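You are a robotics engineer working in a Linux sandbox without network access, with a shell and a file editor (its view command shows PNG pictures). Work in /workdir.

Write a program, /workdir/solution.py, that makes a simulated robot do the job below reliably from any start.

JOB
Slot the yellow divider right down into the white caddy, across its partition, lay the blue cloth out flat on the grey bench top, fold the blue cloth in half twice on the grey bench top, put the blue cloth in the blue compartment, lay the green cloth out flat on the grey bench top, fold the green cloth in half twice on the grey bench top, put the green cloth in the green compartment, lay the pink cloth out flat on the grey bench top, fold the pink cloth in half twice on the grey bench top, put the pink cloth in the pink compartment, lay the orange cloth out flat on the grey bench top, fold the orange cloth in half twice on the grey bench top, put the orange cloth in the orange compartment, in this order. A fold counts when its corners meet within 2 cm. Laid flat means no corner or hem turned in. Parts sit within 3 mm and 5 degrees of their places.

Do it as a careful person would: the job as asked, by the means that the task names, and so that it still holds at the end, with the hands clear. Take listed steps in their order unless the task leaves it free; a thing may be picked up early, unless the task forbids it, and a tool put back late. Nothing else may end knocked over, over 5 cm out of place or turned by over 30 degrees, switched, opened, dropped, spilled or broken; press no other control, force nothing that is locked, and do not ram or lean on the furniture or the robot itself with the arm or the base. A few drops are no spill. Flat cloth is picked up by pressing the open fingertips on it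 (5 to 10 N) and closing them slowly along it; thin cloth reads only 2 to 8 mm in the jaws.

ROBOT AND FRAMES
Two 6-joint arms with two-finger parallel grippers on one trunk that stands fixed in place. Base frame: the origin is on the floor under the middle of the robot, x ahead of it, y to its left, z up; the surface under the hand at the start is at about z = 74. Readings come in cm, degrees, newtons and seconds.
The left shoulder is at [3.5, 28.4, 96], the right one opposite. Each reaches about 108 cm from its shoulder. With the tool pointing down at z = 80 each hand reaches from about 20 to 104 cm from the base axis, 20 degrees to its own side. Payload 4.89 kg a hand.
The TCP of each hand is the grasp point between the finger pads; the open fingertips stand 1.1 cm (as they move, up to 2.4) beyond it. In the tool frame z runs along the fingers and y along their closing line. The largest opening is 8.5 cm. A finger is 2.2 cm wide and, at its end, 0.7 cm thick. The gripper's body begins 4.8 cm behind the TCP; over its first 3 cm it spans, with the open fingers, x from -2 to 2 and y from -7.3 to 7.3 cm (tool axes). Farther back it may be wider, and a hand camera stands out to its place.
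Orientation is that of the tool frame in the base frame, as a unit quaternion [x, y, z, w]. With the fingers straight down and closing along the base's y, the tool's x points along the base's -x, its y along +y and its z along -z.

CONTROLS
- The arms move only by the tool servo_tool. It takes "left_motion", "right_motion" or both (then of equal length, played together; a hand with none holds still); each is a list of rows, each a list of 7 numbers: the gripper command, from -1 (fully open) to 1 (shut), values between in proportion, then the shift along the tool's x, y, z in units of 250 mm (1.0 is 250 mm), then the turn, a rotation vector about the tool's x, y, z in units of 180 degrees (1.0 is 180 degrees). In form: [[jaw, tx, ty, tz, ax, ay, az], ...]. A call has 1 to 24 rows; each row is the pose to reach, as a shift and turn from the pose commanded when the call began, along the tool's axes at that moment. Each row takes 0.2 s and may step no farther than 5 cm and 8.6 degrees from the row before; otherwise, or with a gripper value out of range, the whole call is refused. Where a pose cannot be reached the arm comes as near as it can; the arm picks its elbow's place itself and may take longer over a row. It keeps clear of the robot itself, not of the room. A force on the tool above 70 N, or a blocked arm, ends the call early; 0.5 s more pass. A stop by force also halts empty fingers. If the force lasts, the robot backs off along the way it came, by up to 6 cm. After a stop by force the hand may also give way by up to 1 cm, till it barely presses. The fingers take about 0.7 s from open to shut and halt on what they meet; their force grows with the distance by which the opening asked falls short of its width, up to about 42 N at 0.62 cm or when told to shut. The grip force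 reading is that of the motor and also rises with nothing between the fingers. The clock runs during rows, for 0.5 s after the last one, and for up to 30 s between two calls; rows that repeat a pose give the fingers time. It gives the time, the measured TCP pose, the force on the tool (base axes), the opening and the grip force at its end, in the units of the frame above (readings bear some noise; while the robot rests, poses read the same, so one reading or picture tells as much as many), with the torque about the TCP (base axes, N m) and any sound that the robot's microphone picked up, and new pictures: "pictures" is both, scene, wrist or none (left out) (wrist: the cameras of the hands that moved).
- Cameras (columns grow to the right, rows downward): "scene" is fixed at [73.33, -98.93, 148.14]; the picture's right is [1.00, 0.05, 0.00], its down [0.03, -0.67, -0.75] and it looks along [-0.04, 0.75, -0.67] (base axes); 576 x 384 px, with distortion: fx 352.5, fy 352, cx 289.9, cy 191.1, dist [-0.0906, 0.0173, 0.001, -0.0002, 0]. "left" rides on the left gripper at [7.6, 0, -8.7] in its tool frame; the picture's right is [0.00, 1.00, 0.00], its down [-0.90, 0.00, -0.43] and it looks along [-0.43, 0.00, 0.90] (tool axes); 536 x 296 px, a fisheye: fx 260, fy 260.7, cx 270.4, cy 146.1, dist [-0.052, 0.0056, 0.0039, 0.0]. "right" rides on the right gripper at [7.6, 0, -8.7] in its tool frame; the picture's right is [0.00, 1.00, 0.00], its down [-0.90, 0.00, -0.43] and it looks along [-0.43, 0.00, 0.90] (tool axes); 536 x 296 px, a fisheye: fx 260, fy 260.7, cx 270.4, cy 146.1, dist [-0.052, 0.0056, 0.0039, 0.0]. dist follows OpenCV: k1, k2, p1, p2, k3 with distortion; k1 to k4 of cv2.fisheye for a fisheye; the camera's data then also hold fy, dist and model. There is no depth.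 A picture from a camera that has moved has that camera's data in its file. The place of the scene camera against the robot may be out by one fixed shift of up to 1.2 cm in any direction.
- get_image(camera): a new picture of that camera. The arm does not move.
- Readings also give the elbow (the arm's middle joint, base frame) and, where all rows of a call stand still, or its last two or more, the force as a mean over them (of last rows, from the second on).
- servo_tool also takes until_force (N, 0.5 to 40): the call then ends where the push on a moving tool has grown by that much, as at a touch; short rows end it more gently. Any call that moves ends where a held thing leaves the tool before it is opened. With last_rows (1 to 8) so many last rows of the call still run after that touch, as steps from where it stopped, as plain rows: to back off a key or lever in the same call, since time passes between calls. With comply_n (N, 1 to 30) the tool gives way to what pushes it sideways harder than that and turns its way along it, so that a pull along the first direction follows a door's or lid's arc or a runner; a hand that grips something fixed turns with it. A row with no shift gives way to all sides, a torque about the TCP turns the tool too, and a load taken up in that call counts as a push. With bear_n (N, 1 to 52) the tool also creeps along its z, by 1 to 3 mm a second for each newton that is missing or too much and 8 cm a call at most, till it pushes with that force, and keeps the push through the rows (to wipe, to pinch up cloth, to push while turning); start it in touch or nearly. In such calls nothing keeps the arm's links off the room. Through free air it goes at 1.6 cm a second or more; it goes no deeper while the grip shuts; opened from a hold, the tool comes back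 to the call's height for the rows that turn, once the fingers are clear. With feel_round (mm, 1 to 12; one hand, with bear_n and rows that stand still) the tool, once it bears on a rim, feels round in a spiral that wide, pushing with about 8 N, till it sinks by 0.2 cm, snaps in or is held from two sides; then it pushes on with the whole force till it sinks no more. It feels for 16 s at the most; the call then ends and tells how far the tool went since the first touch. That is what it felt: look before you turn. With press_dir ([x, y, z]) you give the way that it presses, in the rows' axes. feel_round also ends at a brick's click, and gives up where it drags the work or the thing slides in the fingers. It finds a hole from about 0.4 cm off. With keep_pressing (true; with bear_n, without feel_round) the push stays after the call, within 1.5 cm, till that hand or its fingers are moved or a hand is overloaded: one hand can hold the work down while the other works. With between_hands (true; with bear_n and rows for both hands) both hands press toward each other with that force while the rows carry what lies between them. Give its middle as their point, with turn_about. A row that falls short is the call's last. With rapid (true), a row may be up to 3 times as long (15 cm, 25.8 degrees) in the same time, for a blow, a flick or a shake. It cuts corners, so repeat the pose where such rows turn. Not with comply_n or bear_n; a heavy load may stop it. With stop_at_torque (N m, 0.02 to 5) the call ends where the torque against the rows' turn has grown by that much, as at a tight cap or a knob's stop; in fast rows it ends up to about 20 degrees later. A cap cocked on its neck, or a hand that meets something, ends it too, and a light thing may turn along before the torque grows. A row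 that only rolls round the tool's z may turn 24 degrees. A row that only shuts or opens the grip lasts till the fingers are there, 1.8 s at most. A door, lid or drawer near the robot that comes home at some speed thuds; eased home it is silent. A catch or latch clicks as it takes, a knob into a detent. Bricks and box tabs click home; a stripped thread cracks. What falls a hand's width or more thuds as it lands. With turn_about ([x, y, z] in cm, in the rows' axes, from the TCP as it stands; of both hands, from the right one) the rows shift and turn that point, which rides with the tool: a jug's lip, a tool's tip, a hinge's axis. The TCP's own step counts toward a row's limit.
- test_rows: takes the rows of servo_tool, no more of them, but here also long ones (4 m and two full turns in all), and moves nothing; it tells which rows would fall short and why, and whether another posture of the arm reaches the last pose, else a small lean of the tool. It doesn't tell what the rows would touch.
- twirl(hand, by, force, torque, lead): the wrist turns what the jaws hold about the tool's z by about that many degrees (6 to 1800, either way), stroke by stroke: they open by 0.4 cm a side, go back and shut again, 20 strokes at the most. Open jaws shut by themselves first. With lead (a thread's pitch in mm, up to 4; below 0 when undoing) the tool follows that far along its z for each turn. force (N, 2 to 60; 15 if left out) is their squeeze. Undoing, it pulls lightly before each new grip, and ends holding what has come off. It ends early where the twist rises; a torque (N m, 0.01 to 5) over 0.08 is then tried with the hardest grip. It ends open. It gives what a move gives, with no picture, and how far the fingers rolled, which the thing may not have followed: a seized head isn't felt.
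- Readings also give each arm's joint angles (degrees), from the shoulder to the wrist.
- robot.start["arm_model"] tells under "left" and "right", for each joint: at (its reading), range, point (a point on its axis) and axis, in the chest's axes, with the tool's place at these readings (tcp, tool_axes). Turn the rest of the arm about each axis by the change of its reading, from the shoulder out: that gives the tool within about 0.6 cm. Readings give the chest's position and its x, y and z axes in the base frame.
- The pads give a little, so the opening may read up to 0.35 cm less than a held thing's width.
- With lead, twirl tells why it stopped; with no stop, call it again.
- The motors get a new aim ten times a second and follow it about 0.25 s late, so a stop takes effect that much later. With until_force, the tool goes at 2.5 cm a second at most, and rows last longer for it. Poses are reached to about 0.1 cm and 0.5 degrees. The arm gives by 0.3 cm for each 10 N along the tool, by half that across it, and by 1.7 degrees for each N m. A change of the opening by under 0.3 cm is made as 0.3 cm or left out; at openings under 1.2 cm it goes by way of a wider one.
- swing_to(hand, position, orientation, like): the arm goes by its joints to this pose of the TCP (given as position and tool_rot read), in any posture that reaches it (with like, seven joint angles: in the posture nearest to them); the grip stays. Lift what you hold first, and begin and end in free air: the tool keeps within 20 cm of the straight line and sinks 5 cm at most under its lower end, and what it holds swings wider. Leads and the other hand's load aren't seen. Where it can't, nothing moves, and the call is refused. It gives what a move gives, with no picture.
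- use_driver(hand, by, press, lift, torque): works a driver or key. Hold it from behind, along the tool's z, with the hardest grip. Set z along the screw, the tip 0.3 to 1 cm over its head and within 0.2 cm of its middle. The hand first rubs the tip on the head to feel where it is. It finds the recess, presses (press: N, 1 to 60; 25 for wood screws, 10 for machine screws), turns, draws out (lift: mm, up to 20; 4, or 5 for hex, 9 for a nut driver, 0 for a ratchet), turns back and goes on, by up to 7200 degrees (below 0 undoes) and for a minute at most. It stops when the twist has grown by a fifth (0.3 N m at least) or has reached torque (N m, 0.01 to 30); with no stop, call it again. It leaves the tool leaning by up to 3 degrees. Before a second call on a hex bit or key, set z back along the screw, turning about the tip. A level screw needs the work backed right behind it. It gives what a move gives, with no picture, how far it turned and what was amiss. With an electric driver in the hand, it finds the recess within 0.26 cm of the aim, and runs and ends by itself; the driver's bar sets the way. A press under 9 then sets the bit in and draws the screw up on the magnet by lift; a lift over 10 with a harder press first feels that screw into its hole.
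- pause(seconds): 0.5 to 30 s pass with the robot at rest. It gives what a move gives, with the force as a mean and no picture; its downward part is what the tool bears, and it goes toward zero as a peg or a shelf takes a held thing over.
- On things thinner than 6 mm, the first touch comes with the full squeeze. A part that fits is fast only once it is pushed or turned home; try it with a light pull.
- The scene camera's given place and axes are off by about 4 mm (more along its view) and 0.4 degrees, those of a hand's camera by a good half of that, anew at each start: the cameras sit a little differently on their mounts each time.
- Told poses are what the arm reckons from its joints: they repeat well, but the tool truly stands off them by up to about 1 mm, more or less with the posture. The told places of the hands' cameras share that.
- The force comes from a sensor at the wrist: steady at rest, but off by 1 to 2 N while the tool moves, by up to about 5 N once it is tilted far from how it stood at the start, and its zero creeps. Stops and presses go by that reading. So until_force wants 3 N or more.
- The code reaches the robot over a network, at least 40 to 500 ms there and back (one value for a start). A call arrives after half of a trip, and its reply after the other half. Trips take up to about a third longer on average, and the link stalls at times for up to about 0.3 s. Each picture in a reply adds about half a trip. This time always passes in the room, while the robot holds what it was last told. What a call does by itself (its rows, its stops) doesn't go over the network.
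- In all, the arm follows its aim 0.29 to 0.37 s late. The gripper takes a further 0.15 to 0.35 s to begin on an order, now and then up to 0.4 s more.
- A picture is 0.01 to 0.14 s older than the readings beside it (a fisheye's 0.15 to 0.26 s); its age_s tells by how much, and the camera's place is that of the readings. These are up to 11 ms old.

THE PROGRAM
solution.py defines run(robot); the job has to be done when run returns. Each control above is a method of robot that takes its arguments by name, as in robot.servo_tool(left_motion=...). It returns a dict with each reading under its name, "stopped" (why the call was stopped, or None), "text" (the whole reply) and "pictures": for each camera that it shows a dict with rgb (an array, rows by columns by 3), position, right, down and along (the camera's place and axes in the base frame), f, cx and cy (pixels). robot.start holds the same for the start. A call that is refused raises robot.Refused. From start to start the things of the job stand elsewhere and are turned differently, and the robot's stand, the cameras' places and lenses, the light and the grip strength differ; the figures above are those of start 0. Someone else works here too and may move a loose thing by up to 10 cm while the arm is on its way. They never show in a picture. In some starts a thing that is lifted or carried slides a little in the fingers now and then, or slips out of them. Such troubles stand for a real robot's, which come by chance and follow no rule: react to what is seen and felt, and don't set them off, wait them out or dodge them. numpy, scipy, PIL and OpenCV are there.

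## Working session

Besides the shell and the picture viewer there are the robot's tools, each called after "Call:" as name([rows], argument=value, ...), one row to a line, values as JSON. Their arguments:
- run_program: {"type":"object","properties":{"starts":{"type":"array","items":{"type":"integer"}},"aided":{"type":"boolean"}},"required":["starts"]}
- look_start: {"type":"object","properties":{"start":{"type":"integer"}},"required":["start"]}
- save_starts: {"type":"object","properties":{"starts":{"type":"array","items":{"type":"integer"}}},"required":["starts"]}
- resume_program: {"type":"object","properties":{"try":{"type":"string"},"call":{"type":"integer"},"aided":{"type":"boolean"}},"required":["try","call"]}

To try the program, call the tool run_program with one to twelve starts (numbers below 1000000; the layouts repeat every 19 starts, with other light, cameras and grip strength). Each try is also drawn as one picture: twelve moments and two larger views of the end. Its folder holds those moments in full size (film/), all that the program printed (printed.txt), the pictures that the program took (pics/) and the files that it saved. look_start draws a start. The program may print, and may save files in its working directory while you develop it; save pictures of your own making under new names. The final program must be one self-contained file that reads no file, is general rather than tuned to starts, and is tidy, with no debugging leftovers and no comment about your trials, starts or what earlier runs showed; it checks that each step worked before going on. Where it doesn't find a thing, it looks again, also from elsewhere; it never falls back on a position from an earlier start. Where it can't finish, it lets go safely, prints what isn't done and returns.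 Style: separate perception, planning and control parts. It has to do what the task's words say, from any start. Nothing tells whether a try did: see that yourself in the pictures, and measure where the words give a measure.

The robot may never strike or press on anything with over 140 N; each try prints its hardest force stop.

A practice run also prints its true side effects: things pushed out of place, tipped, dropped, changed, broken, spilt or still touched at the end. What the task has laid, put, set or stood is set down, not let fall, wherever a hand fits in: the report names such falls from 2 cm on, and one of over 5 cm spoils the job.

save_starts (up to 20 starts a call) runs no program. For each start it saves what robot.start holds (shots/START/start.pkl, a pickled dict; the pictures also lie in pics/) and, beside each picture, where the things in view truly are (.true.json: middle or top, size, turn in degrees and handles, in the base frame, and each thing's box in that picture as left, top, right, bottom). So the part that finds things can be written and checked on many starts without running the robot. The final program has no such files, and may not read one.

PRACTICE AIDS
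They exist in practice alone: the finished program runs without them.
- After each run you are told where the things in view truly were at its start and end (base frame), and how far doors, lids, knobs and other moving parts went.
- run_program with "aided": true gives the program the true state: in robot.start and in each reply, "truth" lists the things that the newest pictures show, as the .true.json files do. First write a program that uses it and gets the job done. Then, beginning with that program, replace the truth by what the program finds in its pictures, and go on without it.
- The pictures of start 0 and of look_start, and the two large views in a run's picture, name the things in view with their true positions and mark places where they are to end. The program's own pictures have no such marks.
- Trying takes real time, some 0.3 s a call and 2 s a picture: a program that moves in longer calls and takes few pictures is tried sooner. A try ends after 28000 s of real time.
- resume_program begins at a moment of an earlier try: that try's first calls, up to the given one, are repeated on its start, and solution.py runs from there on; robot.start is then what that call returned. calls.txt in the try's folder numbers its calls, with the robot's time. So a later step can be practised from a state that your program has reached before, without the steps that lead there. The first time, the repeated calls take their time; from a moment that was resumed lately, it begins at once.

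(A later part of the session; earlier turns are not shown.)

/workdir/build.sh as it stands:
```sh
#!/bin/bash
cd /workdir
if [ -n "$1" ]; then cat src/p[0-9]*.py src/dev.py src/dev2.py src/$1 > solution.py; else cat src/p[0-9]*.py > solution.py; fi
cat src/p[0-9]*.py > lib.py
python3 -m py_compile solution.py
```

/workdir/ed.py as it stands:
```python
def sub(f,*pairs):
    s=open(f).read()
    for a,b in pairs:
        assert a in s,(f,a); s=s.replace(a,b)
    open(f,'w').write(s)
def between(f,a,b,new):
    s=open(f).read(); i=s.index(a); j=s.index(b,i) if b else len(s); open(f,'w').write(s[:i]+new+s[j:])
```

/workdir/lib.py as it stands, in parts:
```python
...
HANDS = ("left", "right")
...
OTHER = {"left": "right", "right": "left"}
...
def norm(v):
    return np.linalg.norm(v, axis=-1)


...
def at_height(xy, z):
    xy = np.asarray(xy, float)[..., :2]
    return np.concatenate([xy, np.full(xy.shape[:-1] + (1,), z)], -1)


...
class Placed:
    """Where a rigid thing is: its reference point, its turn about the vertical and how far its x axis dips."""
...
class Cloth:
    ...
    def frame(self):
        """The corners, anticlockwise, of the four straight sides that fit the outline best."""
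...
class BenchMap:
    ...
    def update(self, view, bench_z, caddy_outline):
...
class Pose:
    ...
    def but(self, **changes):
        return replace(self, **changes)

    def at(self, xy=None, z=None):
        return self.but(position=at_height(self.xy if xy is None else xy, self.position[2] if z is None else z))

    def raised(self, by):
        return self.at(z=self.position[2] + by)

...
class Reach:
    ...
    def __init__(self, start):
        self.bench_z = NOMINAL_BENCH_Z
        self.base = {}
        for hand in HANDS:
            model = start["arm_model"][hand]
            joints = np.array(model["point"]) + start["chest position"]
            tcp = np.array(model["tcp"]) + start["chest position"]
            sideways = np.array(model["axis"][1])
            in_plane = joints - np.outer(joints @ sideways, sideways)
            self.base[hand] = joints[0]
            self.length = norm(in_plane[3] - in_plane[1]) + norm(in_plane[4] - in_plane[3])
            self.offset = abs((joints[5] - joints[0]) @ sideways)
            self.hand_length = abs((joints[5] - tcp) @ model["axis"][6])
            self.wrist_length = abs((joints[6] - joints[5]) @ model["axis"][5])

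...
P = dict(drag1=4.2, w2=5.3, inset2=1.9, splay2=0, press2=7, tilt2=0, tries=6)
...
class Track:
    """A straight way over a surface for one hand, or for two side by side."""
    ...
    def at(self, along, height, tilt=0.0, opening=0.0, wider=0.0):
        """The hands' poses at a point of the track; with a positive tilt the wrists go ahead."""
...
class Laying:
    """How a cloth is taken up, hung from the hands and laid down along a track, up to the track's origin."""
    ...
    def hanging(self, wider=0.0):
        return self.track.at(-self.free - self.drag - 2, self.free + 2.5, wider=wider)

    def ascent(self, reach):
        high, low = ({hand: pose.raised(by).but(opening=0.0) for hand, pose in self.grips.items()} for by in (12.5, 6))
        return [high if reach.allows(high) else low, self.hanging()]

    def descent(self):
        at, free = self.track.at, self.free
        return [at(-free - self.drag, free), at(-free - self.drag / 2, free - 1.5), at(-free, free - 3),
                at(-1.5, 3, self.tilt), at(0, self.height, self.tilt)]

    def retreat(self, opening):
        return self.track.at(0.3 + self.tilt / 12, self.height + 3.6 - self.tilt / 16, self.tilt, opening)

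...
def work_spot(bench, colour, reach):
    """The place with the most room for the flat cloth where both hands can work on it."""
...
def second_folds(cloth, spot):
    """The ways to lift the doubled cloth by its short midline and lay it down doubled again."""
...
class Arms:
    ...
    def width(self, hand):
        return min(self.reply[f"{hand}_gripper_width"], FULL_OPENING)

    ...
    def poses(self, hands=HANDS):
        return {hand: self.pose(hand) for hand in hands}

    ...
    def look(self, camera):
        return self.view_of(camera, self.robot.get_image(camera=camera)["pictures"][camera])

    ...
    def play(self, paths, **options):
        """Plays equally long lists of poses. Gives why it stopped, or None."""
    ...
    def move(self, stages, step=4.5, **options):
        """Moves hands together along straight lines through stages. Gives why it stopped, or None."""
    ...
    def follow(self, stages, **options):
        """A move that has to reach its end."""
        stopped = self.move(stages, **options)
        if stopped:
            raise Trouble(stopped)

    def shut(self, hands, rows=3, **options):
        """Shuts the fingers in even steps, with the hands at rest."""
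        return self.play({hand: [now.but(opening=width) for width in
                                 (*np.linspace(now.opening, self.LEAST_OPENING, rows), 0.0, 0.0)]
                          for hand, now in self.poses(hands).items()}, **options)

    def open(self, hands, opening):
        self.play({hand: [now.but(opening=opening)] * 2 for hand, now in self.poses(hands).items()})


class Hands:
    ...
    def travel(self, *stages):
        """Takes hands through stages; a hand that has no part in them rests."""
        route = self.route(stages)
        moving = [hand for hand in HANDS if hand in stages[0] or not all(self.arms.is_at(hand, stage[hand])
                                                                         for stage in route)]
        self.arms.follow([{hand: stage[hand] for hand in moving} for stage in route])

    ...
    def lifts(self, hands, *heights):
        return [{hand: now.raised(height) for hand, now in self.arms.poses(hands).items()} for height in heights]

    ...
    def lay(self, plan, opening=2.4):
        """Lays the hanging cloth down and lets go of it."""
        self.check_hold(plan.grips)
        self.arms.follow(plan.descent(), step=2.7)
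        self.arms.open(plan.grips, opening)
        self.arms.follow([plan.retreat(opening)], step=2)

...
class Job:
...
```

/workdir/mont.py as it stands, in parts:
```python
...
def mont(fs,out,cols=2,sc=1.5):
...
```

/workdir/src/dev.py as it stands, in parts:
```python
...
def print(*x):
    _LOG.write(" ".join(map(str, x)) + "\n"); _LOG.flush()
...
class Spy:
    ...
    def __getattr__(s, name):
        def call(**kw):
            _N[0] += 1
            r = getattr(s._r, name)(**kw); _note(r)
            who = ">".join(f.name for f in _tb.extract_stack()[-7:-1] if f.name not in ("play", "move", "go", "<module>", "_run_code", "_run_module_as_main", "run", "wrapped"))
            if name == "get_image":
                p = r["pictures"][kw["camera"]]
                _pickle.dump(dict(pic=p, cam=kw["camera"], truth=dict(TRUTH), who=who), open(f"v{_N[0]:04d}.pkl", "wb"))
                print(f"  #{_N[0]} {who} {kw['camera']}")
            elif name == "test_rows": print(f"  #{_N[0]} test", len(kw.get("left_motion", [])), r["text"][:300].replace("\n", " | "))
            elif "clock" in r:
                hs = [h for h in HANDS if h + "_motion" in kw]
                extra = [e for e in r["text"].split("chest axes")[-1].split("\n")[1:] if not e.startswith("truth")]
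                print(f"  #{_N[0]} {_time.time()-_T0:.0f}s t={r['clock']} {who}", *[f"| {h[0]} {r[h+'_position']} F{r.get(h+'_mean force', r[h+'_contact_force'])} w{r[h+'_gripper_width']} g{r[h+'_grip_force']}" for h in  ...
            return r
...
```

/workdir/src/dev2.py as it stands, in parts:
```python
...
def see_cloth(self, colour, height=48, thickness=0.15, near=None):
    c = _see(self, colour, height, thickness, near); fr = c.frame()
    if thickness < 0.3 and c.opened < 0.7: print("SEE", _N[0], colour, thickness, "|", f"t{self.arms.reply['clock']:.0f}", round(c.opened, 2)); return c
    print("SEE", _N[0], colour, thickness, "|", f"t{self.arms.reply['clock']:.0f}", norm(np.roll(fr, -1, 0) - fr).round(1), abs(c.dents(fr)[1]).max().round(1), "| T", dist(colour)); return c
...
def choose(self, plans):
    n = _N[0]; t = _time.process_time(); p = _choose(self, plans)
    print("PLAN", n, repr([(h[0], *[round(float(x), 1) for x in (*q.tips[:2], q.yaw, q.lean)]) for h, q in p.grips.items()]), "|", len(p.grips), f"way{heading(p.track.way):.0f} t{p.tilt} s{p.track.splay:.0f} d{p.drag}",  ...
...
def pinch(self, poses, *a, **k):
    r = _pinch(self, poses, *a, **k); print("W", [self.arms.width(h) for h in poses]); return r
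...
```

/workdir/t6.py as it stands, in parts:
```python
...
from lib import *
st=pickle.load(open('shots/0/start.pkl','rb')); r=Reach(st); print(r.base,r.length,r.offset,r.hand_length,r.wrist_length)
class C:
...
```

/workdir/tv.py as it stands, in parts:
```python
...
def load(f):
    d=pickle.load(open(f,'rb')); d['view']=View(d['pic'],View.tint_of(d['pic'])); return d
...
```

```bash
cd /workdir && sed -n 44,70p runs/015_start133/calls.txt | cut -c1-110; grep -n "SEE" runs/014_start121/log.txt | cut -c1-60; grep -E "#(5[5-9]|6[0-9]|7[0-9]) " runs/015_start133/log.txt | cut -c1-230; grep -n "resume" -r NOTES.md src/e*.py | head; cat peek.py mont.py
```

```text
44 111.8 s test_rows
45 115.7 s servo_tool
46 124.4 s servo_tool
47 126.2 s servo_tool
48 129.9 s servo_tool
49 133.3 s servo_tool
50 135.1 s servo_tool
51 136.4 s servo_tool
52 137.6 s servo_tool
53 137.8 s get_image
54 138.2 s get_image
55 142.4 s servo_tool
56 142.6 s get_image
57 143.0 s test_rows
58 148.7 s servo_tool
59 150.5 s servo_tool
60 159.0 s servo_tool
61 160.8 s servo_tool
62 163.8 s servo_tool
63 166.9 s servo_tool
64 168.7 s servo_tool
65 170.0 s servo_tool
66 171.9 s servo_tool
67 172.2 s get_image
68 172.6 s get_image
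69 176.1 s servo_tool
70 176.4 s get_image
39:SEE 30 blue 0.15 | t77 0.36
57:SEE 44 blue 0.15 | t123 [25.2 25.1 25.3 25. ] 0.5 | T [25
70:SEE 54 blue 0.4 | t154 [25.6 12.6 25.3 12.7] 0.3 | T [25.
83:SEE 64 blue 0.7 | t186 [12.8 12.9 12.9 12.4] 0.2 | T [1.2
93:SEE 73 blue 1.0 | DONE | T [0.9 0.5 0.6 0.2 0.8 0.7] [1.5
  #55 363s t=142.4 look_down>look_from>travel>follow | l [45.82, 50.05, 103.61] F[-1.46, 0.0, 0.38] w8.53 g0.2 | r [66.0, 4.45, 105.51] F[0.39, 0.51, 0.68] w8.48 g0.0
  #56 put_away>see_cloth>see_cloth>look_down>look_from>look right
  #57 test 8 every row is in reach
  #58 371s t=148.7 pinch>pinch>travel>follow | l [58.5, 14.93, 77.15] F[-1.0, -0.2, 1.1] w5.32 g0.2 | r [65.16, 8.4, 77.23] F[0.8, 0.6, 0.7] w5.48 g0.1
  #59 375s t=150.5 pinch>pinch>travel>follow | l [58.45, 14.83, 76.42] F[-1.0, -0.2, 1.7] w5.32 g0.3 | r [65.18, 8.3, 76.47] F[1.0, 0.8, 0.4] w5.21 g0.0
  #60 408s t=159.0 fold>fold>pinch>pinch>shut | l [58.51, 14.84, 76.78] F[-1.06, -1.78, 7.28] w0.51 g7.8 | r [65.17, 8.34, 76.71] F[-1.0, 1.01, 7.5] w0.41 g6.7
  #61 417s t=160.8 fold>fold>pinch>pinch | l [58.43, 14.86, 79.37] F[-0.4, -0.9, 0.6] w0.49 g6.8 | r [65.11, 8.3, 79.37] F[0.3, 0.9, 0.1] w0.41 g5.8
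  #62 432s t=163.8 put_away>fold>fold>follow | l [75.21, 11.72, 89.18] F[-0.6, -2.6, 0.3] w0.49 g6.7 | r [75.22, 2.21, 89.11] F[0.5, 2.4, -0.1] w0.35 g5.5
  #63 447s t=166.9 fold>fold>lay>follow | l [57.01, 11.83, 77.45] F[-1.6, -2.7, 2.7] w0.51 g7.7 | r [57.0, 2.27, 77.47] F[1.2, 3.1, 3.1] w0.43 g7.4
  #64 453s t=168.7 put_away>fold>fold>lay>open | l [57.01, 11.84, 77.32] F[-1.3, -1.1, 1.2] w2.4 g0.0 | r [57.05, 2.2, 77.26] F[0.89, 1.37, 1.46] w2.43 g0.0
  #65 457s t=170.0 fold>fold>lay>follow | l [56.68, 11.77, 80.86] F[-0.6, -1.1, -0.1] w2.4 g0.1 | r [56.73, 2.18, 80.94] F[1.2, 0.8, -0.3] w2.43 g0.0
  #66 459s t=171.9 put_away>fold | l [48.76, 13.98, 79.91] F[-0.5, 1.6, 1.6] w2.4 g0.2 | r [48.72, 0.08, 79.85] F[0.8, 1.1, 0.2] w2.43 g0.2
  #67 put_away>fold>look left
  #68 put_away>fold>look right
  #69 465s t=176.1 look_down>look_from>travel>follow | l [45.92, 49.99, 103.99] F[-1.69, 0.42, 0.56] w8.48 g0.0 | r [61.52, 12.25, 93.59] F[-1.21, -0.67, 0.46] w8.48 g0.1
  #70 put_away>see_cloth>see_cloth>look_down>look_from>look right
  #71 test 8 every row is in reach
  #72 471s t=182.6 put_away>stow>travel>follow | r [54.23, 7.74, 84.92] F[1.2, 1.5, 0.3] w4.83 g0.1
  #73 479s t=187.0 put_away>stow>travel>follow | r [55.81, 6.95, 77.17] F[0.1, 0.72, 0.17] w0.84 g29.2
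  #74 498s t=192.7 put_away>stow>follow | r [68.09, -33.25, 91.95] F[-0.1, 0.5, -0.2] w0.27 g29.8
  #75 502s t=193.7 put_away>stow>follow | r [68.03, -33.25, 89.47] F[0.2, 0.6, 0.4] w0.27 g30.0
  #76 516s t=196.7 put_away>stow>lay>follow | r [51.52, -33.42, 78.18] F[0.9, 0.6, 5.7] w0.27 g30.2
  #77 525s t=199.4 put_away>stow>lay>open | r [51.52, -33.43, 78.27] F[0.27, 0.31, 0.99] w2.4 g0.1
  #78 528s t=200.6 put_away>stow>lay>follow | r [51.11, -33.32, 81.18] F[0.4, 0.2, -0.3] w2.4 g0.0
  #79 530s t=202.7 look_down>look_from>travel>follow | r [55.49, -38.65, 93.66] F[0.87, 1.29, 0.52] w8.53 g0.1
import sys,re
from tv import *
run=sys.argv[1]; th=sys.argv[2]; T=[]
for d in sorted(glob.glob(f'runs/{run}' if 'start' in run else f'runs/{run}_*')):
    L=open(d+'/log.txt').read().split('\n'); last=[]
    for l in L:
        m=re.match(r'  #(\d+) \S*(fold|peek)>look (left|right)',l)
        if m: last.append(int(m[1]))
        if l.startswith('SEE'):
            _,n,cl,t=l.split()[:4]
            if t==th and last:
                for k in last+[int(n)]:
                    x=load(f'{d}/v{k:04d}.pkl'); tr=x['truth'][cl+' cloth']; v=x['view']; c=np.array(tr['centre'])
                    a=unit(c-v.position); r=unit(np.cross(a,[0,0,1] if k!=int(n) else [1,0,0])); dn=np.cross(a,r); half=10 if th>'0.5' else 16
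                    g=np.linspace(-half,half,220); pts=c+g[None,:,None]*r+g[30:190,None,None]*dn
                    im=np.clip(v.sample(v.project(pts))[...,::-1]*200,0,255).astype(np.uint8).copy()
                    for p in tr['own_corners']:
                        q=p-v.position; q=q*norm(c-v.position)/(q@a); cv2.circle(im,(int(110+q@r*110/half),int(80+q@dn*110/half)),2,(0,255,255),1)
                    cv2.putText(im,f"{d.split('start')[1]}#{k}",(2,11),0,0.45,(0,0,255),1); T.append(im)
            last=[]
mont(T,'v/a.png',9,1)
import sys,cv2,numpy as np,os
def mont(fs,out,cols=2,sc=1.5):
    ims=[]
    for f in fs:
        im=cv2.imread(f) if isinstance(f,str) else f
        im=cv2.resize(im,None,fx=sc,fy=sc,interpolation=cv2.INTER_CUBIC if sc>1 else cv2.INTER_AREA)
        if isinstance(f,str): cv2.putText(im,os.path.basename(f)[:-4],(3,14),0,0.5,(0,255,255),1)
        ims.append(im)
    H=max(i.shape[0] for i in ims);W=max(i.shape[1] for i in ims)
    rows=(len(ims)+cols-1)//cols
    M=np.zeros((rows*H,cols*W,3),np.uint8)
    for k,i in enumerate(ims): M[k//cols*H:k//cols*H+i.shape[0],k%cols*W:k%cols*W+i.shape[1]]=i
    cv2.imwrite(out,M)
if __name__=='__main__':
    mont(sys.argv[4:],sys.argv[1],int(sys.argv[2]),float(sys.argv[3]))
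```

```bash
cd /workdir && python3 - <<'E'
import pickle
s=pickle.load(open('shots/0/start.pkl','rb'))
open('src/dev3.py','w').write("_AM = "+repr(s['arm_model'])+'''
def resumed(robot):
    robot = Spy(robot); robot.start = dict(robot.start); print("VAR KEYS", "arm_model" in robot.start, list(robot.start.get("pictures", {})))
    robot.start.setdefault("arm_model", _AM); robot.start.setdefault("pictures", {})
    job = Job(robot)
    if "white cloth caddy" not in TRUTH: job.arms.look("scene")
    job.caddy = Placed(at_height(TRUTH["white cloth caddy"]["centre"], 74.37), 0.0); job.reach.bench_z = 73.92
    return job
''')
E
sed -i 's#src/dev2.py src/\$1#src/dev2.py src/dev3.py src/$1#' build.sh
cat > src/e13.py <<'E'
def run(robot):
    job = resumed(robot); colour = "blue"; A = job.arms; H = job.hands
    c = np.array(TRUTH["blue cloth"]["centre"])
    cloth = job.see_cloth(colour, 42, 0.4, c[:2]); spot = work_spot(job.bench, colour, job.reach)
    plan = job.choose(second_folds(cloth, spot))
    def film(): [A.look(h) for h in HANDS]; print("VAR FILM", _N[0], (np.array(TRUTH["blue cloth"]["own_corners"]) - np.mean([p.tips for p in A.poses().values()], 0)).round(1).tolist())
    H.pinch(plan.grips, 7); film()
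    A.follow(H.lifts(HANDS, 4), step=2.7); film()
    A.follow(plan.ascent(job.reach), step=2.7); film()
    d = plan.descent()
    A.follow(d[:2], step=2.7); film()
    A.follow(d[2:3], step=2.7); film()
    A.follow(d[3:], step=2.7); film()
    A.open(HANDS, 2.4); A.follow([plan.retreat(2.4)], step=2); film()
    job.see_cloth(colour, 30, 0.7, spot[:2])
E
./build.sh e13.py
```

```text
(no output)
```

Call:
resume_program(try="015_start134", call=74, aided=true)

```text
start 134: the program crashed; ended at 212 s after 1 calls; force stops 0; side effects: none; picture: runs/016_start134/film.png
truly, at the start (base frame, cm): yellow divider middle [64.0, -16.0, 77.2], turned -90.0 degrees; blue cloth middle [54.8, 25.2, 75.8], its own corners [[59.8, 26.9, 74.1], [52.1, 29.3, 74.1], [45.1, 16.2, 74.3], [65.0, 19.9, 74.1]], 36% lying open; grey bench top top [70.0, -7.7, 74.0], turned -90.0 degrees; blue compartment top [55.6, -28.6, 74.4], turned -90.0 degrees; green cloth middle [74.2, 36.4, 75.7], its own corners [[77.2, 35.9, 74.1], [71.4, 27.7, 76.2], [79.7, 33.1, 78.0], [76.8, 47.6, 74.1]], 25% lying open; green compartment top [55.6, -45.4, 74.4], turned -90.0 degrees; pink cloth middle [90.0, 17.8, 75.4], its own corners [[85.2, 23.8, 74.1], [84.4, 16.0, 74.1], [97.6, 8.1, 74.1], [98.3, 11.3, 74.2]], 26% lying open; pink compartment top [72.4, -28.6, 74.4], turned -90.0 degrees; orange cloth middle [86.2, -7.5, 75.5], its own corners [[84.2, 1.5, 74.1], [90.4, -6.4, 74.1], [91.0, -17.7, 74.5], [74.4, -4.6, 74.1]], 38% lying open; orange compartment top [72.4, -45.4, 74.4], turned -90.0 degrees; white cloth caddy middle [64.0, -37.0, 76.0], turned -90.0 degrees; divider stand middle [64.0, -16.0, 75.1], turned -90.0 degrees
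truly, at the end (base frame, cm): yellow divider middle [63.8, -37.0, 77.0], turned -90.0 degrees; blue cloth middle [61.1, 13.3, 74.3], its own corners [[69.3, 24.8, 74.1], [47.4, 12.3, 75.6], [47.5, 11.5, 75.0], [69.2, 24.4, 74.1]], 51% lying open; grey bench top top [70.0, -7.7, 74.0], turned -90.0 degrees; blue compartment top [55.4, -28.6, 74.4], turned -90.0 degrees; green cloth middle [74.2, 36.4, 75.7], its own corners [[77.2, 35.9, 74.1], [71.4, 27.7, 76.2], [79.7, 33.1, 78.0], [76.8, 47.6, 74.1]], 25% lying open; green compartment top [55.5, -45.4, 74.4], turned -90.0 degrees; pink cloth middle [90.0, 17.8, 75.4], its own corners [[85.2, 23.8, 74.1], [84.4, 16.0, 74.1], [97.6, 8.1, 74.1], [98.3, 11.3, 74.2]], 26% lying open; pink compartment top [72.2, -28.5, 74.4], turned -90.0 degrees; orange cloth middle [86.2, -7.5, 75.5], its own corners [[84.2, 1.5, 74.1], [90.4, -6.4, 74.1], [91.0, -17.7, 74.5], [74.5, -4.6, 74.1]], 38% lying open; orange compartment top [72.3, -45.3, 74.4], turned -90.0 degrees; divider stand middle [64.0, -16.0, 75.1], turned -90.0 degrees
Traceback (most recent call last):
  File "solution.py", line 1447, in run
    job = resumed(robot); colour = "blue"; A = job.arms; H = job.hands
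  File "solution.py", line 1444, in resumed
    job.caddy = Placed(at_height(TRUTH["white cloth caddy"]["centre"], 74.37), 0.0); job.reach.bench_z = 73.92
                                 ~~~~~^^^^^^^^^^^^^^^^^^^^^
KeyError: 'white cloth caddy'
```

Call:
resume_program(try="015_start133", call=55, aided=true)

```text
start 133: the program crashed; ended at 143 s after 1 calls; force stops 0; side effects: none; picture: runs/017_start133/film.png
truly, at the start (base frame, cm): yellow divider middle [64.0, -21.0, 77.2], turned -90.0 degrees; blue cloth middle [54.7, 20.2, 75.8], its own corners [[59.8, 21.9, 74.1], [52.1, 24.4, 74.1], [45.1, 11.2, 74.3], [65.0, 14.9, 74.1]], 36% lying open; grey bench top top [70.0, -12.7, 74.0], turned -90.0 degrees; blue compartment top [55.6, -33.6, 74.4], turned -90.0 degrees; green cloth middle [74.4, 30.7, 75.7], its own corners [[78.0, 31.1, 74.1], [74.8, 24.8, 74.1], [80.7, 28.3, 77.3], [77.4, 41.4, 74.1]], 24% lying open; green compartment top [55.6, -50.4, 74.4], turned -90.0 degrees; pink cloth middle [86.8, 13.6, 75.4], its own corners [[82.6, 21.9, 74.1], [83.2, 12.2, 74.1], [92.4, 2.3, 74.1], [97.4, 11.3, 74.5]], 29% lying open; pink compartment top [72.4, -33.6, 74.4], turned -90.0 degrees; orange cloth middle [86.2, -12.5, 75.5], its own corners [[84.2, -3.4, 74.1], [90.4, -11.4, 74.1], [91.0, -22.7, 74.5], [74.4, -9.6, 74.1]], 38% lying open; orange compartment top [72.4, -50.4, 74.4], turned -90.0 degrees; white cloth caddy middle [64.0, -42.0, 76.0], turned -90.0 degrees; divider stand middle [64.0, -21.0, 75.1], turned -90.0 degrees
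truly, at the end (base frame, cm): yellow divider middle [63.8, -41.9, 77.0], turned -90.0 degrees; blue cloth middle [61.6, 11.6, 74.2], its own corners [[66.6, 25.0, 74.1], [48.9, 6.7, 75.0], [48.6, 6.7, 75.8], [66.2, 24.8, 74.3]], 51% lying open; grey bench top top [70.0, -12.7, 74.0], turned -90.0 degrees; blue compartment top [55.5, -33.5, 74.4], turned -90.0 degrees; green cloth middle [74.4, 30.7, 75.7], its own corners [[78.0, 31.1, 74.1], [74.8, 24.8, 74.1], [80.7, 28.3, 77.3], [77.4, 41.4, 74.1]], 24% lying open; green compartment top [55.5, -50.3, 74.4], turned -90.0 degrees; pink cloth middle [86.8, 13.6, 75.4], its own corners [[82.6, 21.9, 74.1], [83.2, 12.2, 74.1], [92.4, 2.3, 74.1], [97.4, 11.3, 74.5]], 29% lying open; pink compartment top [72.3, -33.4, 74.4], turned -90.0 degrees; orange cloth middle [86.2, -12.5, 75.5], its own corners [[84.2, -3.4, 74.1], [90.4, -11.4, 74.1], [91.0, -22.7, 74.5], [74.5, -9.5, 74.1]], 38% lying open; orange compartment top [72.3, -50.2, 74.4], turned -90.0 degrees; divider stand middle [64.0, -20.9, 75.1], turned -90.0 degrees
Traceback (most recent call last):
  File "solution.py", line 1447, in run
    job = resumed(robot); colour = "blue"; A = job.arms; H = job.hands
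  File "solution.py", line 1444, in resumed
    job.caddy = Placed(at_height(TRUTH["white cloth caddy"]["centre"], 74.37), 0.0); job.reach.bench_z = 73.92
                                 ~~~~~^^^^^^^^^^^^^^^^^^^^^
KeyError: 'white cloth caddy'
```

```bash
cd /workdir; ls -ld --time-style=full-iso runs/01[6-9]*; python3 sheet.py 016; python3 sheet.py 017
```

```text
drwxr-xr-x 4 agent agent 4096 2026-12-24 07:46:17.524060557 +0000 runs/016_start134
drwxr-xr-x 4 agent agent 4096 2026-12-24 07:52:25.556074008 +0000 runs/017_start133

== 016_start134
VAR KEYS True [] 
== 017_start133
VAR KEYS True [] 
```

```bash
cd /workdir && python3 - <<'E'
from ed import *
sub('src/dev3.py',('if "white cloth caddy" not in TRUTH: job','job'),('TRUTH["white cloth caddy"]["centre"]','np.array(TRUTH["grey bench top"]["top"]) - [6, 29.3, 0]'),('''; print("VAR KEYS", "arm_model" in robot.start, list(robot.start.get("pictures", {})))''',''))
E
./build.sh e13.py
```

```text
(no output)
```

Call:
resume_program(try="015_start134", call=74, aided=true)

```text
start 134: the program ran to its end; ended at 258 s after 30 calls; force stops 0; side effects: none; picture: runs/018_start134/film.png
truly, at the start (base frame, cm): yellow divider middle [64.0, -16.0, 77.2], turned -90.0 degrees; blue cloth middle [54.8, 25.2, 75.8], its own corners [[59.8, 26.9, 74.1], [52.1, 29.3, 74.1], [45.1, 16.2, 74.3], [65.0, 19.9, 74.1]], 36% lying open; grey bench top top [70.0, -7.7, 74.0], turned -90.0 degrees; blue compartment top [55.6, -28.6, 74.4], turned -90.0 degrees; green cloth middle [74.2, 36.4, 75.7], its own corners [[77.2, 35.9, 74.1], [71.4, 27.7, 76.2], [79.7, 33.1, 78.0], [76.8, 47.6, 74.1]], 25% lying open; green compartment top [55.6, -45.4, 74.4], turned -90.0 degrees; pink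 cloth middle [90.0, 17.8, 75.4], its own corners [[85.2, 23.8, 74.1], [84.4, 16.0, 74.1], [97.6, 8.1, 74.1], [98.3, 11.3, 74.2]], 26% lying open; pink compartment top [72.4, -28.6, 74.4], turned -90.0 degrees; orange cloth middle [86.2, -7.5, 75.5], its own corners [[84.2, 1.5, 74.1], [90.4, -6.4, 74.1], [91.0, -17.7, 74.5], [74.4, -4.6, 74.1]], 38% lying open; orange compartment top [72.4, -45.4, 74.4], turned -90.0 degrees; white cloth caddy middle [64.0, -37.0, 76.0], turned -90.0 degrees; divider stand middle [64.0, -16.0, 75.1], turned -90.0 degrees
truly, at the end (base frame, cm): yellow divider middle [63.8, -37.0, 77.0], turned -90.0 degrees; blue cloth middle [60.8, 7.8, 74.5], its own corners [[66.5, 14.6, 74.4], [64.8, 14.2, 74.1], [67.0, 12.7, 74.1], [66.2, 14.8, 74.1]], 28% lying open; grey bench top top [70.0, -7.7, 74.0], turned -90.0 degrees; blue compartment top [55.4, -28.6, 74.4], turned -90.0 degrees; green cloth middle [74.2, 36.4, 75.7], its own corners [[77.2, 35.9, 74.1], [71.4, 27.7, 76.2], [79.7, 33.1, 78.0], [76.8, 47.6, 74.1]], 25% lying open; green compartment top [55.5, -45.4, 74.4], turned -90.0 degrees; pink cloth middle [90.0, 17.8, 75.4], its own corners [[85.2, 23.8, 74.1], [84.4, 16.0, 74.1], [97.6, 8.1, 74.1], [98.3, 11.3, 74.2]], 26% lying open; pink compartment top [72.2, -28.5, 74.4], turned -90.0 degrees; orange cloth middle [86.2, -7.5, 75.5], its own corners [[84.2, 1.5, 74.1], [90.4, -6.4, 74.1], [91.0, -17.7, 74.5], [74.5, -4.6, 74.1]], 38% lying open; orange compartment top [72.3, -45.3, 74.4], turned -90.0 degrees; divider stand middle [64.0, -16.0, 75.1], turned -90.0 degrees
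```

```bash
cd /workdir; python3 sheet.py 018; cat > film.py <<'E'
import sys,re
from tv import *
d=glob.glob(f'runs/{sys.argv[1]}*')[0]; T={'left':[],'right':[]}
for l in open(d+'/log.txt'):
    m=re.match(r'  #(\d+) \S*film>look (left|right)',l)
    if m:
        x=pickle.load(open(f'{d}/v{int(m[1]):04d}.pkl','rb')); im=x['pic']['rgb'][20:,120:420,::-1].astype(np.float32)
        T[m[2]].append(np.clip(255*(im/np.percentile(im,99))**0.8,0,255).astype(np.uint8).copy())
mont(T['left']+T['right'],'v/a.png',len(T['left']) or len(T['right']),1)
E
python3 film.py 018
```

```text
== 018_start134
3 blue 0.4 | t214 [25.5 12.4 25.7 12.7] 0.9 | T [25.2 0.8 25.2 0.4 25.5 24.9] [0.1 1.6 1. 0.1] 0.51 top1.6 > 2 way-180 t0 s6 d6 W [0.45 0.84] 
VAR FILM 9 [[5.0 10.7 -2.9] [-11.0 0.7 -1.9] [-11.3 -0.1 -2.4] [4.9 10.3 -2.9]] 
VAR FILM 12 [[2.7 9.6 -6.9] [-8.4 2.3 -6.6] [-8.6 1.4 -6.7] [2.3 9.1 -6.9]] 
VAR FILM 15 [[0.4 6.7 -10.3] [-1.7 5.6 -9.9] [-0.9 4.3 -11.5] [0.2 6.4 -10.5]] 
VAR FILM 18 [[4.7 6.7 -8.6] [0.0 5.6 -8.6] [4.2 4.3 -8.6] [3.8 6.4 -8.6]] 
VAR FILM 21 [[7.3 6.8 -7.1] [4.0 6.0 -7.1] [6.8 4.4 -7.1] [6.1 6.6 -7.1]] 
VAR FILM 24 [[10.1 7.0 -0.7] [8.4 6.6 -1.0] [10.6 5.0 -1.0] [9.7 7.1 -1.0]] 
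VAR FILM 28 [[10.3 7.1 -4.0] [8.6 6.7 -4.3] [10.8 5.2 -4.3] [10.0 7.3 -4.3]] 
30 blue 0.7 | t257 [13. 12.8 13.4 13. ] 0.9 | T [1.7 2.7 2.2 0.4 2.0 1.5] [0.4 0.1 0.1 0.1] 0.28 top1.9 
```

View /workdir/v/a.png

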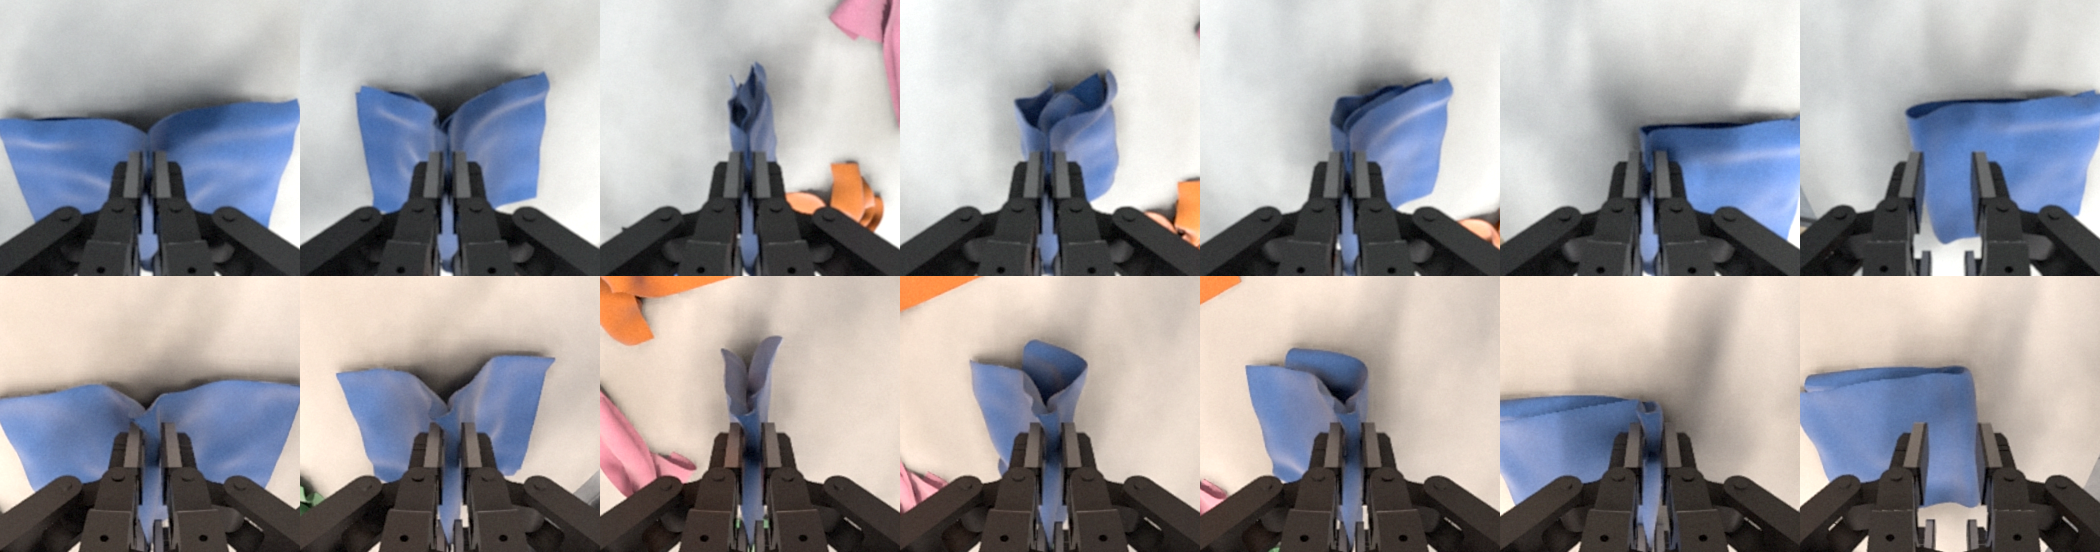

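```bash
cd /workdir && cat > src/e13.py <<'E'
def run(robot):
    job = resumed(robot); colour = "blue"; A = job.arms; H = job.hands
    c = np.array(TRUTH["blue cloth"]["centre"]); opn = np.mean(TRUTH["blue cloth"]["own_corners"], 0)
    cloth = job.see_cloth(colour, 42, 0.4, c[:2]); spot = work_spot(job.bench, colour, job.reach)
    P.update(inset2=1.7, w2=6.0)
    plan = job.choose(second_folds(cloth, spot))
    def film(hs=HANDS): [A.look(h) for h in hs]; print("VAR FILM", _N[0], (np.array(TRUTH["blue cloth"]["own_corners"]) - np.mean([p.tips for p in A.poses(hs).values()], 0)).round(1).tolist(), [(A.width(h), A.reply[h + "_grip_force"]) for h in hs])
    a = max(HANDS, key=lambda h: norm(plan.grips[h].xy - opn[:2])); b = OTHER[a]
    H.travel(*({a: plan.grips[a].raised(h), b: plan.grips[b].raised(0.9)} for h in (0.9, 0.4, 0.18)))
    A.shut([a], rows=8, bear_n=7); film()
    g = plan.grips[b]
    def keep(g, w, up): q = g.but(opening=w); return q.but(position=q.position + g.tips - q.tips).raised(up)
    A.play({b: [keep(g, w, 0.25) for w in (6, 5, 4, 3, 2, 1.4, 0, 0)]}); film()
    A.move(H.lifts(HANDS, 0.25, 0.5, 3)); film()
    A.follow(plan.ascent(job.reach), step=2.7); film()
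    plan = replace(plan, free=plan.free - 0.3)
    A.follow(plan.descent(), step=2.7); film()
    A.open(HANDS, 2.4); A.follow([plan.retreat(2.4)], step=2); film()
    job.see_cloth(colour, 30, 0.7, spot[:2])
    t = Track(plan.track.origin, plan.track.way, {"right": plan.track.yaws["right"]}); r = ["right"]
    H.travel(*(t.at(-0.3 + 2.25, h, 5, 4.5) for h in (1.5, 0.6, 0.2)))
    A.move([t.at(-0.3 + 2.25, 0.2, 5, 4.5)] * 2, bear_n=5); film(r)
    A.move([t.at(-0.3 + w / 2, 0.1, 5, w) for w in (4.5, 4, 3.5, 3, 2.5, 2, 1.4)], bear_n=5); film(r)
    A.play({"right": [t.at(0, 0.2, 5, 0)["right"]] * 3}); film(r)
    p = Laying(t.at(0, 0), t, plan.free, 4.5, 0, 0.9)
    A.follow([t.at(-4, p.free), p.hanging()], step=2.7); film(r)
    H.lay(p)
    job.see_cloth(colour, 30, 0.7, spot[:2])
E
./build.sh e13.py; sed -i "s/len(T\['left'\]) or len(T\['right'\])/6/" film.py
```

```text
(no output)
```

Call:
resume_program(try="015_start134", call=74, aided=true)

```text
start 134: the program ran to its end; ended at 289 s after 40 calls; force stops 0; side effects: none; picture: runs/019_start134/film.png
truly, at the start (base frame, cm): yellow divider middle [64.0, -16.0, 77.2], turned -90.0 degrees; blue cloth middle [54.8, 25.2, 75.8], its own corners [[59.8, 26.9, 74.1], [52.1, 29.3, 74.1], [45.1, 16.2, 74.3], [65.0, 19.9, 74.1]], 36% lying open; grey bench top top [70.0, -7.7, 74.0], turned -90.0 degrees; blue compartment top [55.6, -28.6, 74.4], turned -90.0 degrees; green cloth middle [74.2, 36.4, 75.7], its own corners [[77.2, 35.9, 74.1], [71.4, 27.7, 76.2], [79.7, 33.1, 78.0], [76.8, 47.6, 74.1]], 25% lying open; green compartment top [55.6, -45.4, 74.4], turned -90.0 degrees; pink cloth middle [90.0, 17.8, 75.4], its own corners [[85.2, 23.8, 74.1], [84.4, 16.0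, 74.1], [97.6, 8.1, 74.1], [98.3, 11.3, 74.2]], 26% lying open; pink compartment top [72.4, -28.6, 74.4], turned -90.0 degrees; orange cloth middle [86.2, -7.5, 75.5], its own corners [[84.2, 1.5, 74.1], [90.4, -6.4, 74.1], [91.0, -17.7, 74.5], [74.4, -4.6, 74.1]], 38% lying open; orange compartment top [72.4, -45.4, 74.4], turned -90.0 degrees; white cloth caddy middle [64.0, -37.0, 76.0], turned -90.0 degrees; divider stand middle [64.0, -16.0, 75.1], turned -90.0 degrees
truly, at the end (base frame, cm): yellow divider middle [63.8, -37.0, 77.0], turned -90.0 degrees; blue cloth middle [60.8, 7.6, 74.6], its own corners [[67.0, 13.6, 74.5], [65.0, 14.3, 74.1], [66.7, 13.3, 74.2], [66.6, 13.7, 74.2]], 26% lying open; grey bench top top [70.0, -7.7, 74.0], turned -90.0 degrees; blue compartment top [55.4, -28.6, 74.4], turned -90.0 degrees; green cloth middle [74.2, 36.4, 75.7], its own corners [[77.2, 35.9, 74.1], [71.4, 27.7, 76.2], [79.7, 33.1, 78.0], [76.8, 47.6, 74.1]], 25% lying open; green compartment top [55.5, -45.4, 74.4], turned -90.0 degrees; pink cloth middle [90.0, 17.8, 75.4], its own corners [[85.2, 23.8, 74.1], [84.4, 16.0, 74.1], [97.6, 8.1, 74.1], [98.3, 11.3, 74.2]], 26% lying open; pink compartment top [72.2, -28.5, 74.4], turned -90.0 degrees; orange cloth middle [86.2, -7.5, 75.5], its own corners [[84.2, 1.5, 74.1], [90.4, -6.4, 74.1], [91.0, -17.7, 74.5], [74.5, -4.6, 74.1]], 38% lying open; orange compartment top [72.3, -45.3, 74.4], turned -90.0 degrees; divider stand middle [64.0, -16.0, 75.1], turned -90.0 degrees
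```

```bash
cd /workdir; python3 sheet.py 019; python3 film.py 019
```

```text
== 019_start134
3 blue 0.4 | t214 [25.5 12.4 25.7 12.7] 0.9 | T [25.2 0.8 25.2 0.4 25.5 24.9] [0.1 1.6 1. 0.1] 0.51 top1.6 > 2 way-180 t0 s6 d6 
VAR FILM 8 [[8.5 9.1 -0.7] [-11.9 -2.9 0.6] [-11.9 -3.6 0.0] [8.4 8.7 -0.7]] [(6.13 0.0) (0.53 7.0)] 
VAR FILM 11 [[6.7 9.6 -0.3] [-11.4 -0.7 0.4] [-11.7 -2.2 0.2] [6.7 9.2 -0.3]] [(0.84 16.7) (0.48 7.0)] 
VAR FILM 14 [[5.7 9.5 -3.1] [-10.8 0.5 -2.2] [-11.3 -0.9 -2.6] [5.7 9.2 -3.1]] [(0.81 17.3) (0.39 3.6)] 
VAR FILM 17 [[0.9 4.6 -10.5] [-1.5 4.9 -9.9] [-0.7 4.0 -11.4] [0.4 4.6 -10.4]] [(0.81 16.6) (0.39 3.3)] 
VAR FILM 20 [[10.5 5.0 -0.5] [8.2 6.0 -0.9] [10.4 4.8 -0.8] [10.0 5.1 -0.8]] [(0.81 16.8) (0.45 4.0)] 
VAR FILM 24 [[10.9 5.2 -4.0] [8.6 6.1 -4.4] [10.8 5.0 -4.3] [10.5 5.2 -4.3]] [(2.41 0.0) (2.44 0.1)] 
26 blue 0.7 | t265 [13.5 12.5 12.5 13. ] 1.0 | T [2.5 2.5 0.4 0.4 0.2 2.1] [0.5 0.1 0.2 0.2] 0.27 top2.4 
VAR FILM 29 [[12.5 5.2 0.1] [10.2 6.1 -0.3] [12.4 5.0 -0.2] [12.1 5.2 -0.2]] [(4.56 0.4)] 
VAR FILM 31 [[10.7 5.1 0.2] [8.5 6.1 -0.1] [10.7 4.9 -0.2] [10.4 5.1 -0.2]] [(1.29 0.1)] 
VAR FILM 33 [[10.4 5.0 0.1] [8.2 6.0 -0.2] [10.4 4.8 -0.2] [10.1 5.1 -0.2]] [(0.64 9.7)] 
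VAR FILM 35 [[-0.1 4.8 -10.4] [-3.3 5.2 -9.9] [-1.4 4.9 -10.7] [-0.4 5.1 -10.3]] [(0.31 32.9)] 
40 blue 0.7 | t289 [13. 12.7 12.7 12.7] 0.8 | T [2.1 2.0 0.4 0.4 0.4 1.7] [0.5 0.1 0.2 0.2] 0.26 top2.4 
```

View /workdir/v/a.png

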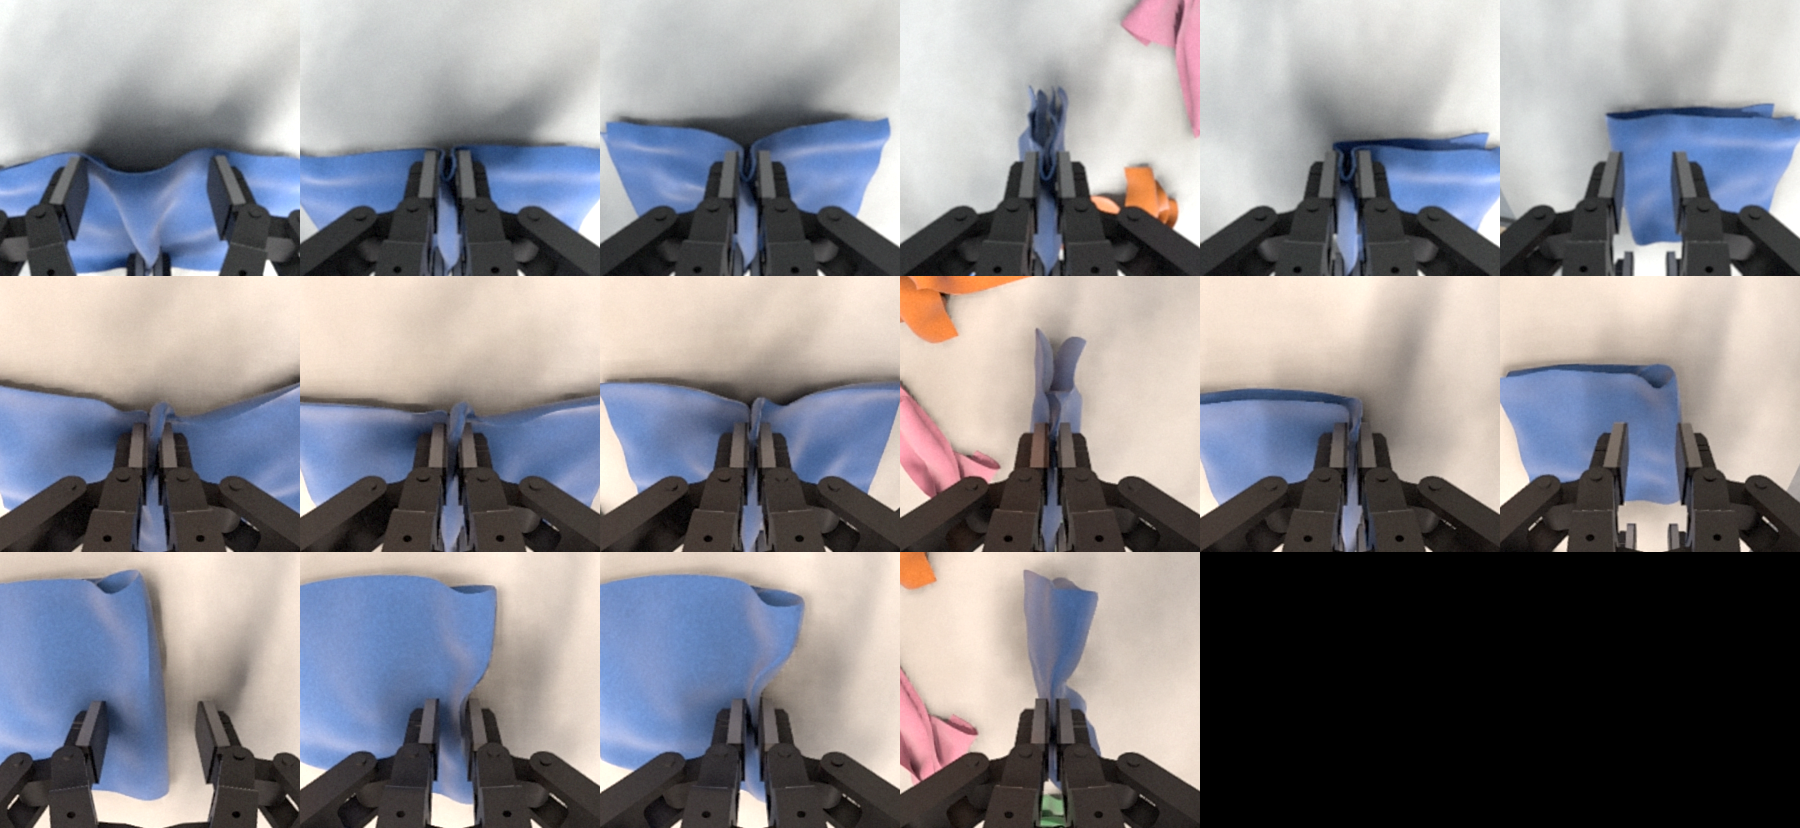

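```bash
cd /workdir && cat > src/e13.py <<'E'
def run(robot):
    job = resumed(robot); colour = "blue"; A = job.arms; H = job.hands
    c = np.array(TRUTH["blue cloth"]["centre"])
    cloth = job.see_cloth(colour, 42, 0.4, c[:2]); spot = work_spot(job.bench, colour, job.reach)
    P.update(inset2=2.0, w2=7.0, tilt2=42)
    plan = replace(job.choose(second_folds(cloth, spot)), free=9.3, height=0.5)
    def film(hs=HANDS): [A.look(h) for h in hs]; print("VAR FILM", _N[0], (np.array(TRUTH["blue cloth"]["own_corners"]) - np.mean([p.tips for p in A.poses(hs).values()], 0)).round(1).tolist(), [(A.width(h), A.reply[h + "_grip_force"]) for h in hs])
    H.pinch(plan.grips, 7); film()
    A.follow(plan.ascent(job.reach), step=2.7); film()
    A.follow(plan.descent(), step=2.7); film()
    A.open(HANDS, 2.4); A.follow([plan.retreat(2.4)], step=2); film()
    cloth = job.see_cloth(colour, 30, 0.7, spot[:2]); fr = cloth.frame(); way = plan.track.way
    nose = max((fr + np.roll(fr, -1, 0)) / 2, key=lambda m: m @ way)
    t = Track(at_height(nose - 2.4 * way, job.z), way, {"right": plan.track.yaws["right"]}); r = ["right"]
    H.travel(*(t.at(-0.3 + 2.25, h, 5, 4.5) for h in (1.5, 0.6, 0.2)))
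    A.move([t.at(-0.3 + w / 2, 0.2, 5, w) for w in (4.5, 4.5, 4.5, 4, 3.5, 3, 2.5, 2, 1.4)], bear_n=5); film(r)
    A.play({"right": [t.at(0, 0.2, 5, 0)["right"]] * 3}); film(r)
    p = Laying(t.at(0, 0), t, 10.3, 4.5, 0, 0.9)
    A.follow([t.at(-4, p.free), p.hanging()], step=2.7); film(r)
    H.lay(p)
    job.see_cloth(colour, 30, 0.7, spot[:2])
E
./build.sh e13.py
```

```text
(no output)
```

Call:
resume_program(try="015_start134", call=74, aided=true)

```text
start 134: the program ran to its end; ended at 272 s after 33 calls; force stops 0; side effects: none; picture: runs/020_start134/film.png
truly, at the start (base frame, cm): yellow divider middle [64.0, -16.0, 77.2], turned -90.0 degrees; blue cloth middle [54.8, 25.2, 75.8], its own corners [[59.8, 26.9, 74.1], [52.1, 29.3, 74.1], [45.1, 16.2, 74.3], [65.0, 19.9, 74.1]], 36% lying open; grey bench top top [70.0, -7.7, 74.0], turned -90.0 degrees; blue compartment top [55.6, -28.6, 74.4], turned -90.0 degrees; green cloth middle [74.2, 36.4, 75.7], its own corners [[77.2, 35.9, 74.1], [71.4, 27.7, 76.2], [79.7, 33.1, 78.0], [76.8, 47.6, 74.1]], 25% lying open; green compartment top [55.6, -45.4, 74.4], turned -90.0 degrees; pink cloth middle [90.0, 17.8, 75.4], its own corners [[85.2, 23.8, 74.1], [84.4, 16.0, 74.1], [97.6, 8.1, 74.1], [98.3, 11.3, 74.2]], 26% lying open; pink compartment top [72.4, -28.6, 74.4], turned -90.0 degrees; orange cloth middle [86.2, -7.5, 75.5], its own corners [[84.2, 1.5, 74.1], [90.4, -6.4, 74.1], [91.0, -17.7, 74.5], [74.4, -4.6, 74.1]], 38% lying open; orange compartment top [72.4, -45.4, 74.4], turned -90.0 degrees; white cloth caddy middle [64.0, -37.0, 76.0], turned -90.0 degrees; divider stand middle [64.0, -16.0, 75.1], turned -90.0 degrees
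truly, at the end (base frame, cm): yellow divider middle [63.8, -37.0, 77.0], turned -90.0 degrees; blue cloth middle [60.7, 8.6, 74.7], its own corners [[66.7, 14.3, 74.1], [64.7, 15.3, 74.3], [68.6, 11.6, 74.1], [68.6, 13.3, 74.1]], 29% lying open; grey bench top top [70.0, -7.7, 74.0], turned -90.0 degrees; blue compartment top [55.4, -28.6, 74.4], turned -90.0 degrees; green cloth middle [74.2, 36.4, 75.7], its own corners [[77.2, 35.9, 74.1], [71.4, 27.7, 76.2], [79.7, 33.1, 78.0], [76.8, 47.6, 74.1]], 25% lying open; green compartment top [55.5, -45.4, 74.4], turned -90.0 degrees; pink cloth middle [90.0, 17.8, 75.4], its own corners [[85.2, 23.8, 74.1], [84.4, 16.0, 74.1], [97.6, 8.1, 74.1], [98.3, 11.3, 74.2]], 26% lying open; pink compartment top [72.2, -28.5, 74.4], turned -90.0 degrees; orange cloth middle [86.2, -7.5, 75.5], its own corners [[84.2, 1.5, 74.1], [90.4, -6.4, 74.1], [91.0, -17.7, 74.5], [74.5, -4.6, 74.1]], 38% lying open; orange compartment top [72.3, -45.3, 74.4], turned -90.0 degrees; divider stand middle [64.0, -16.0, 75.1], turned -90.0 degrees
```

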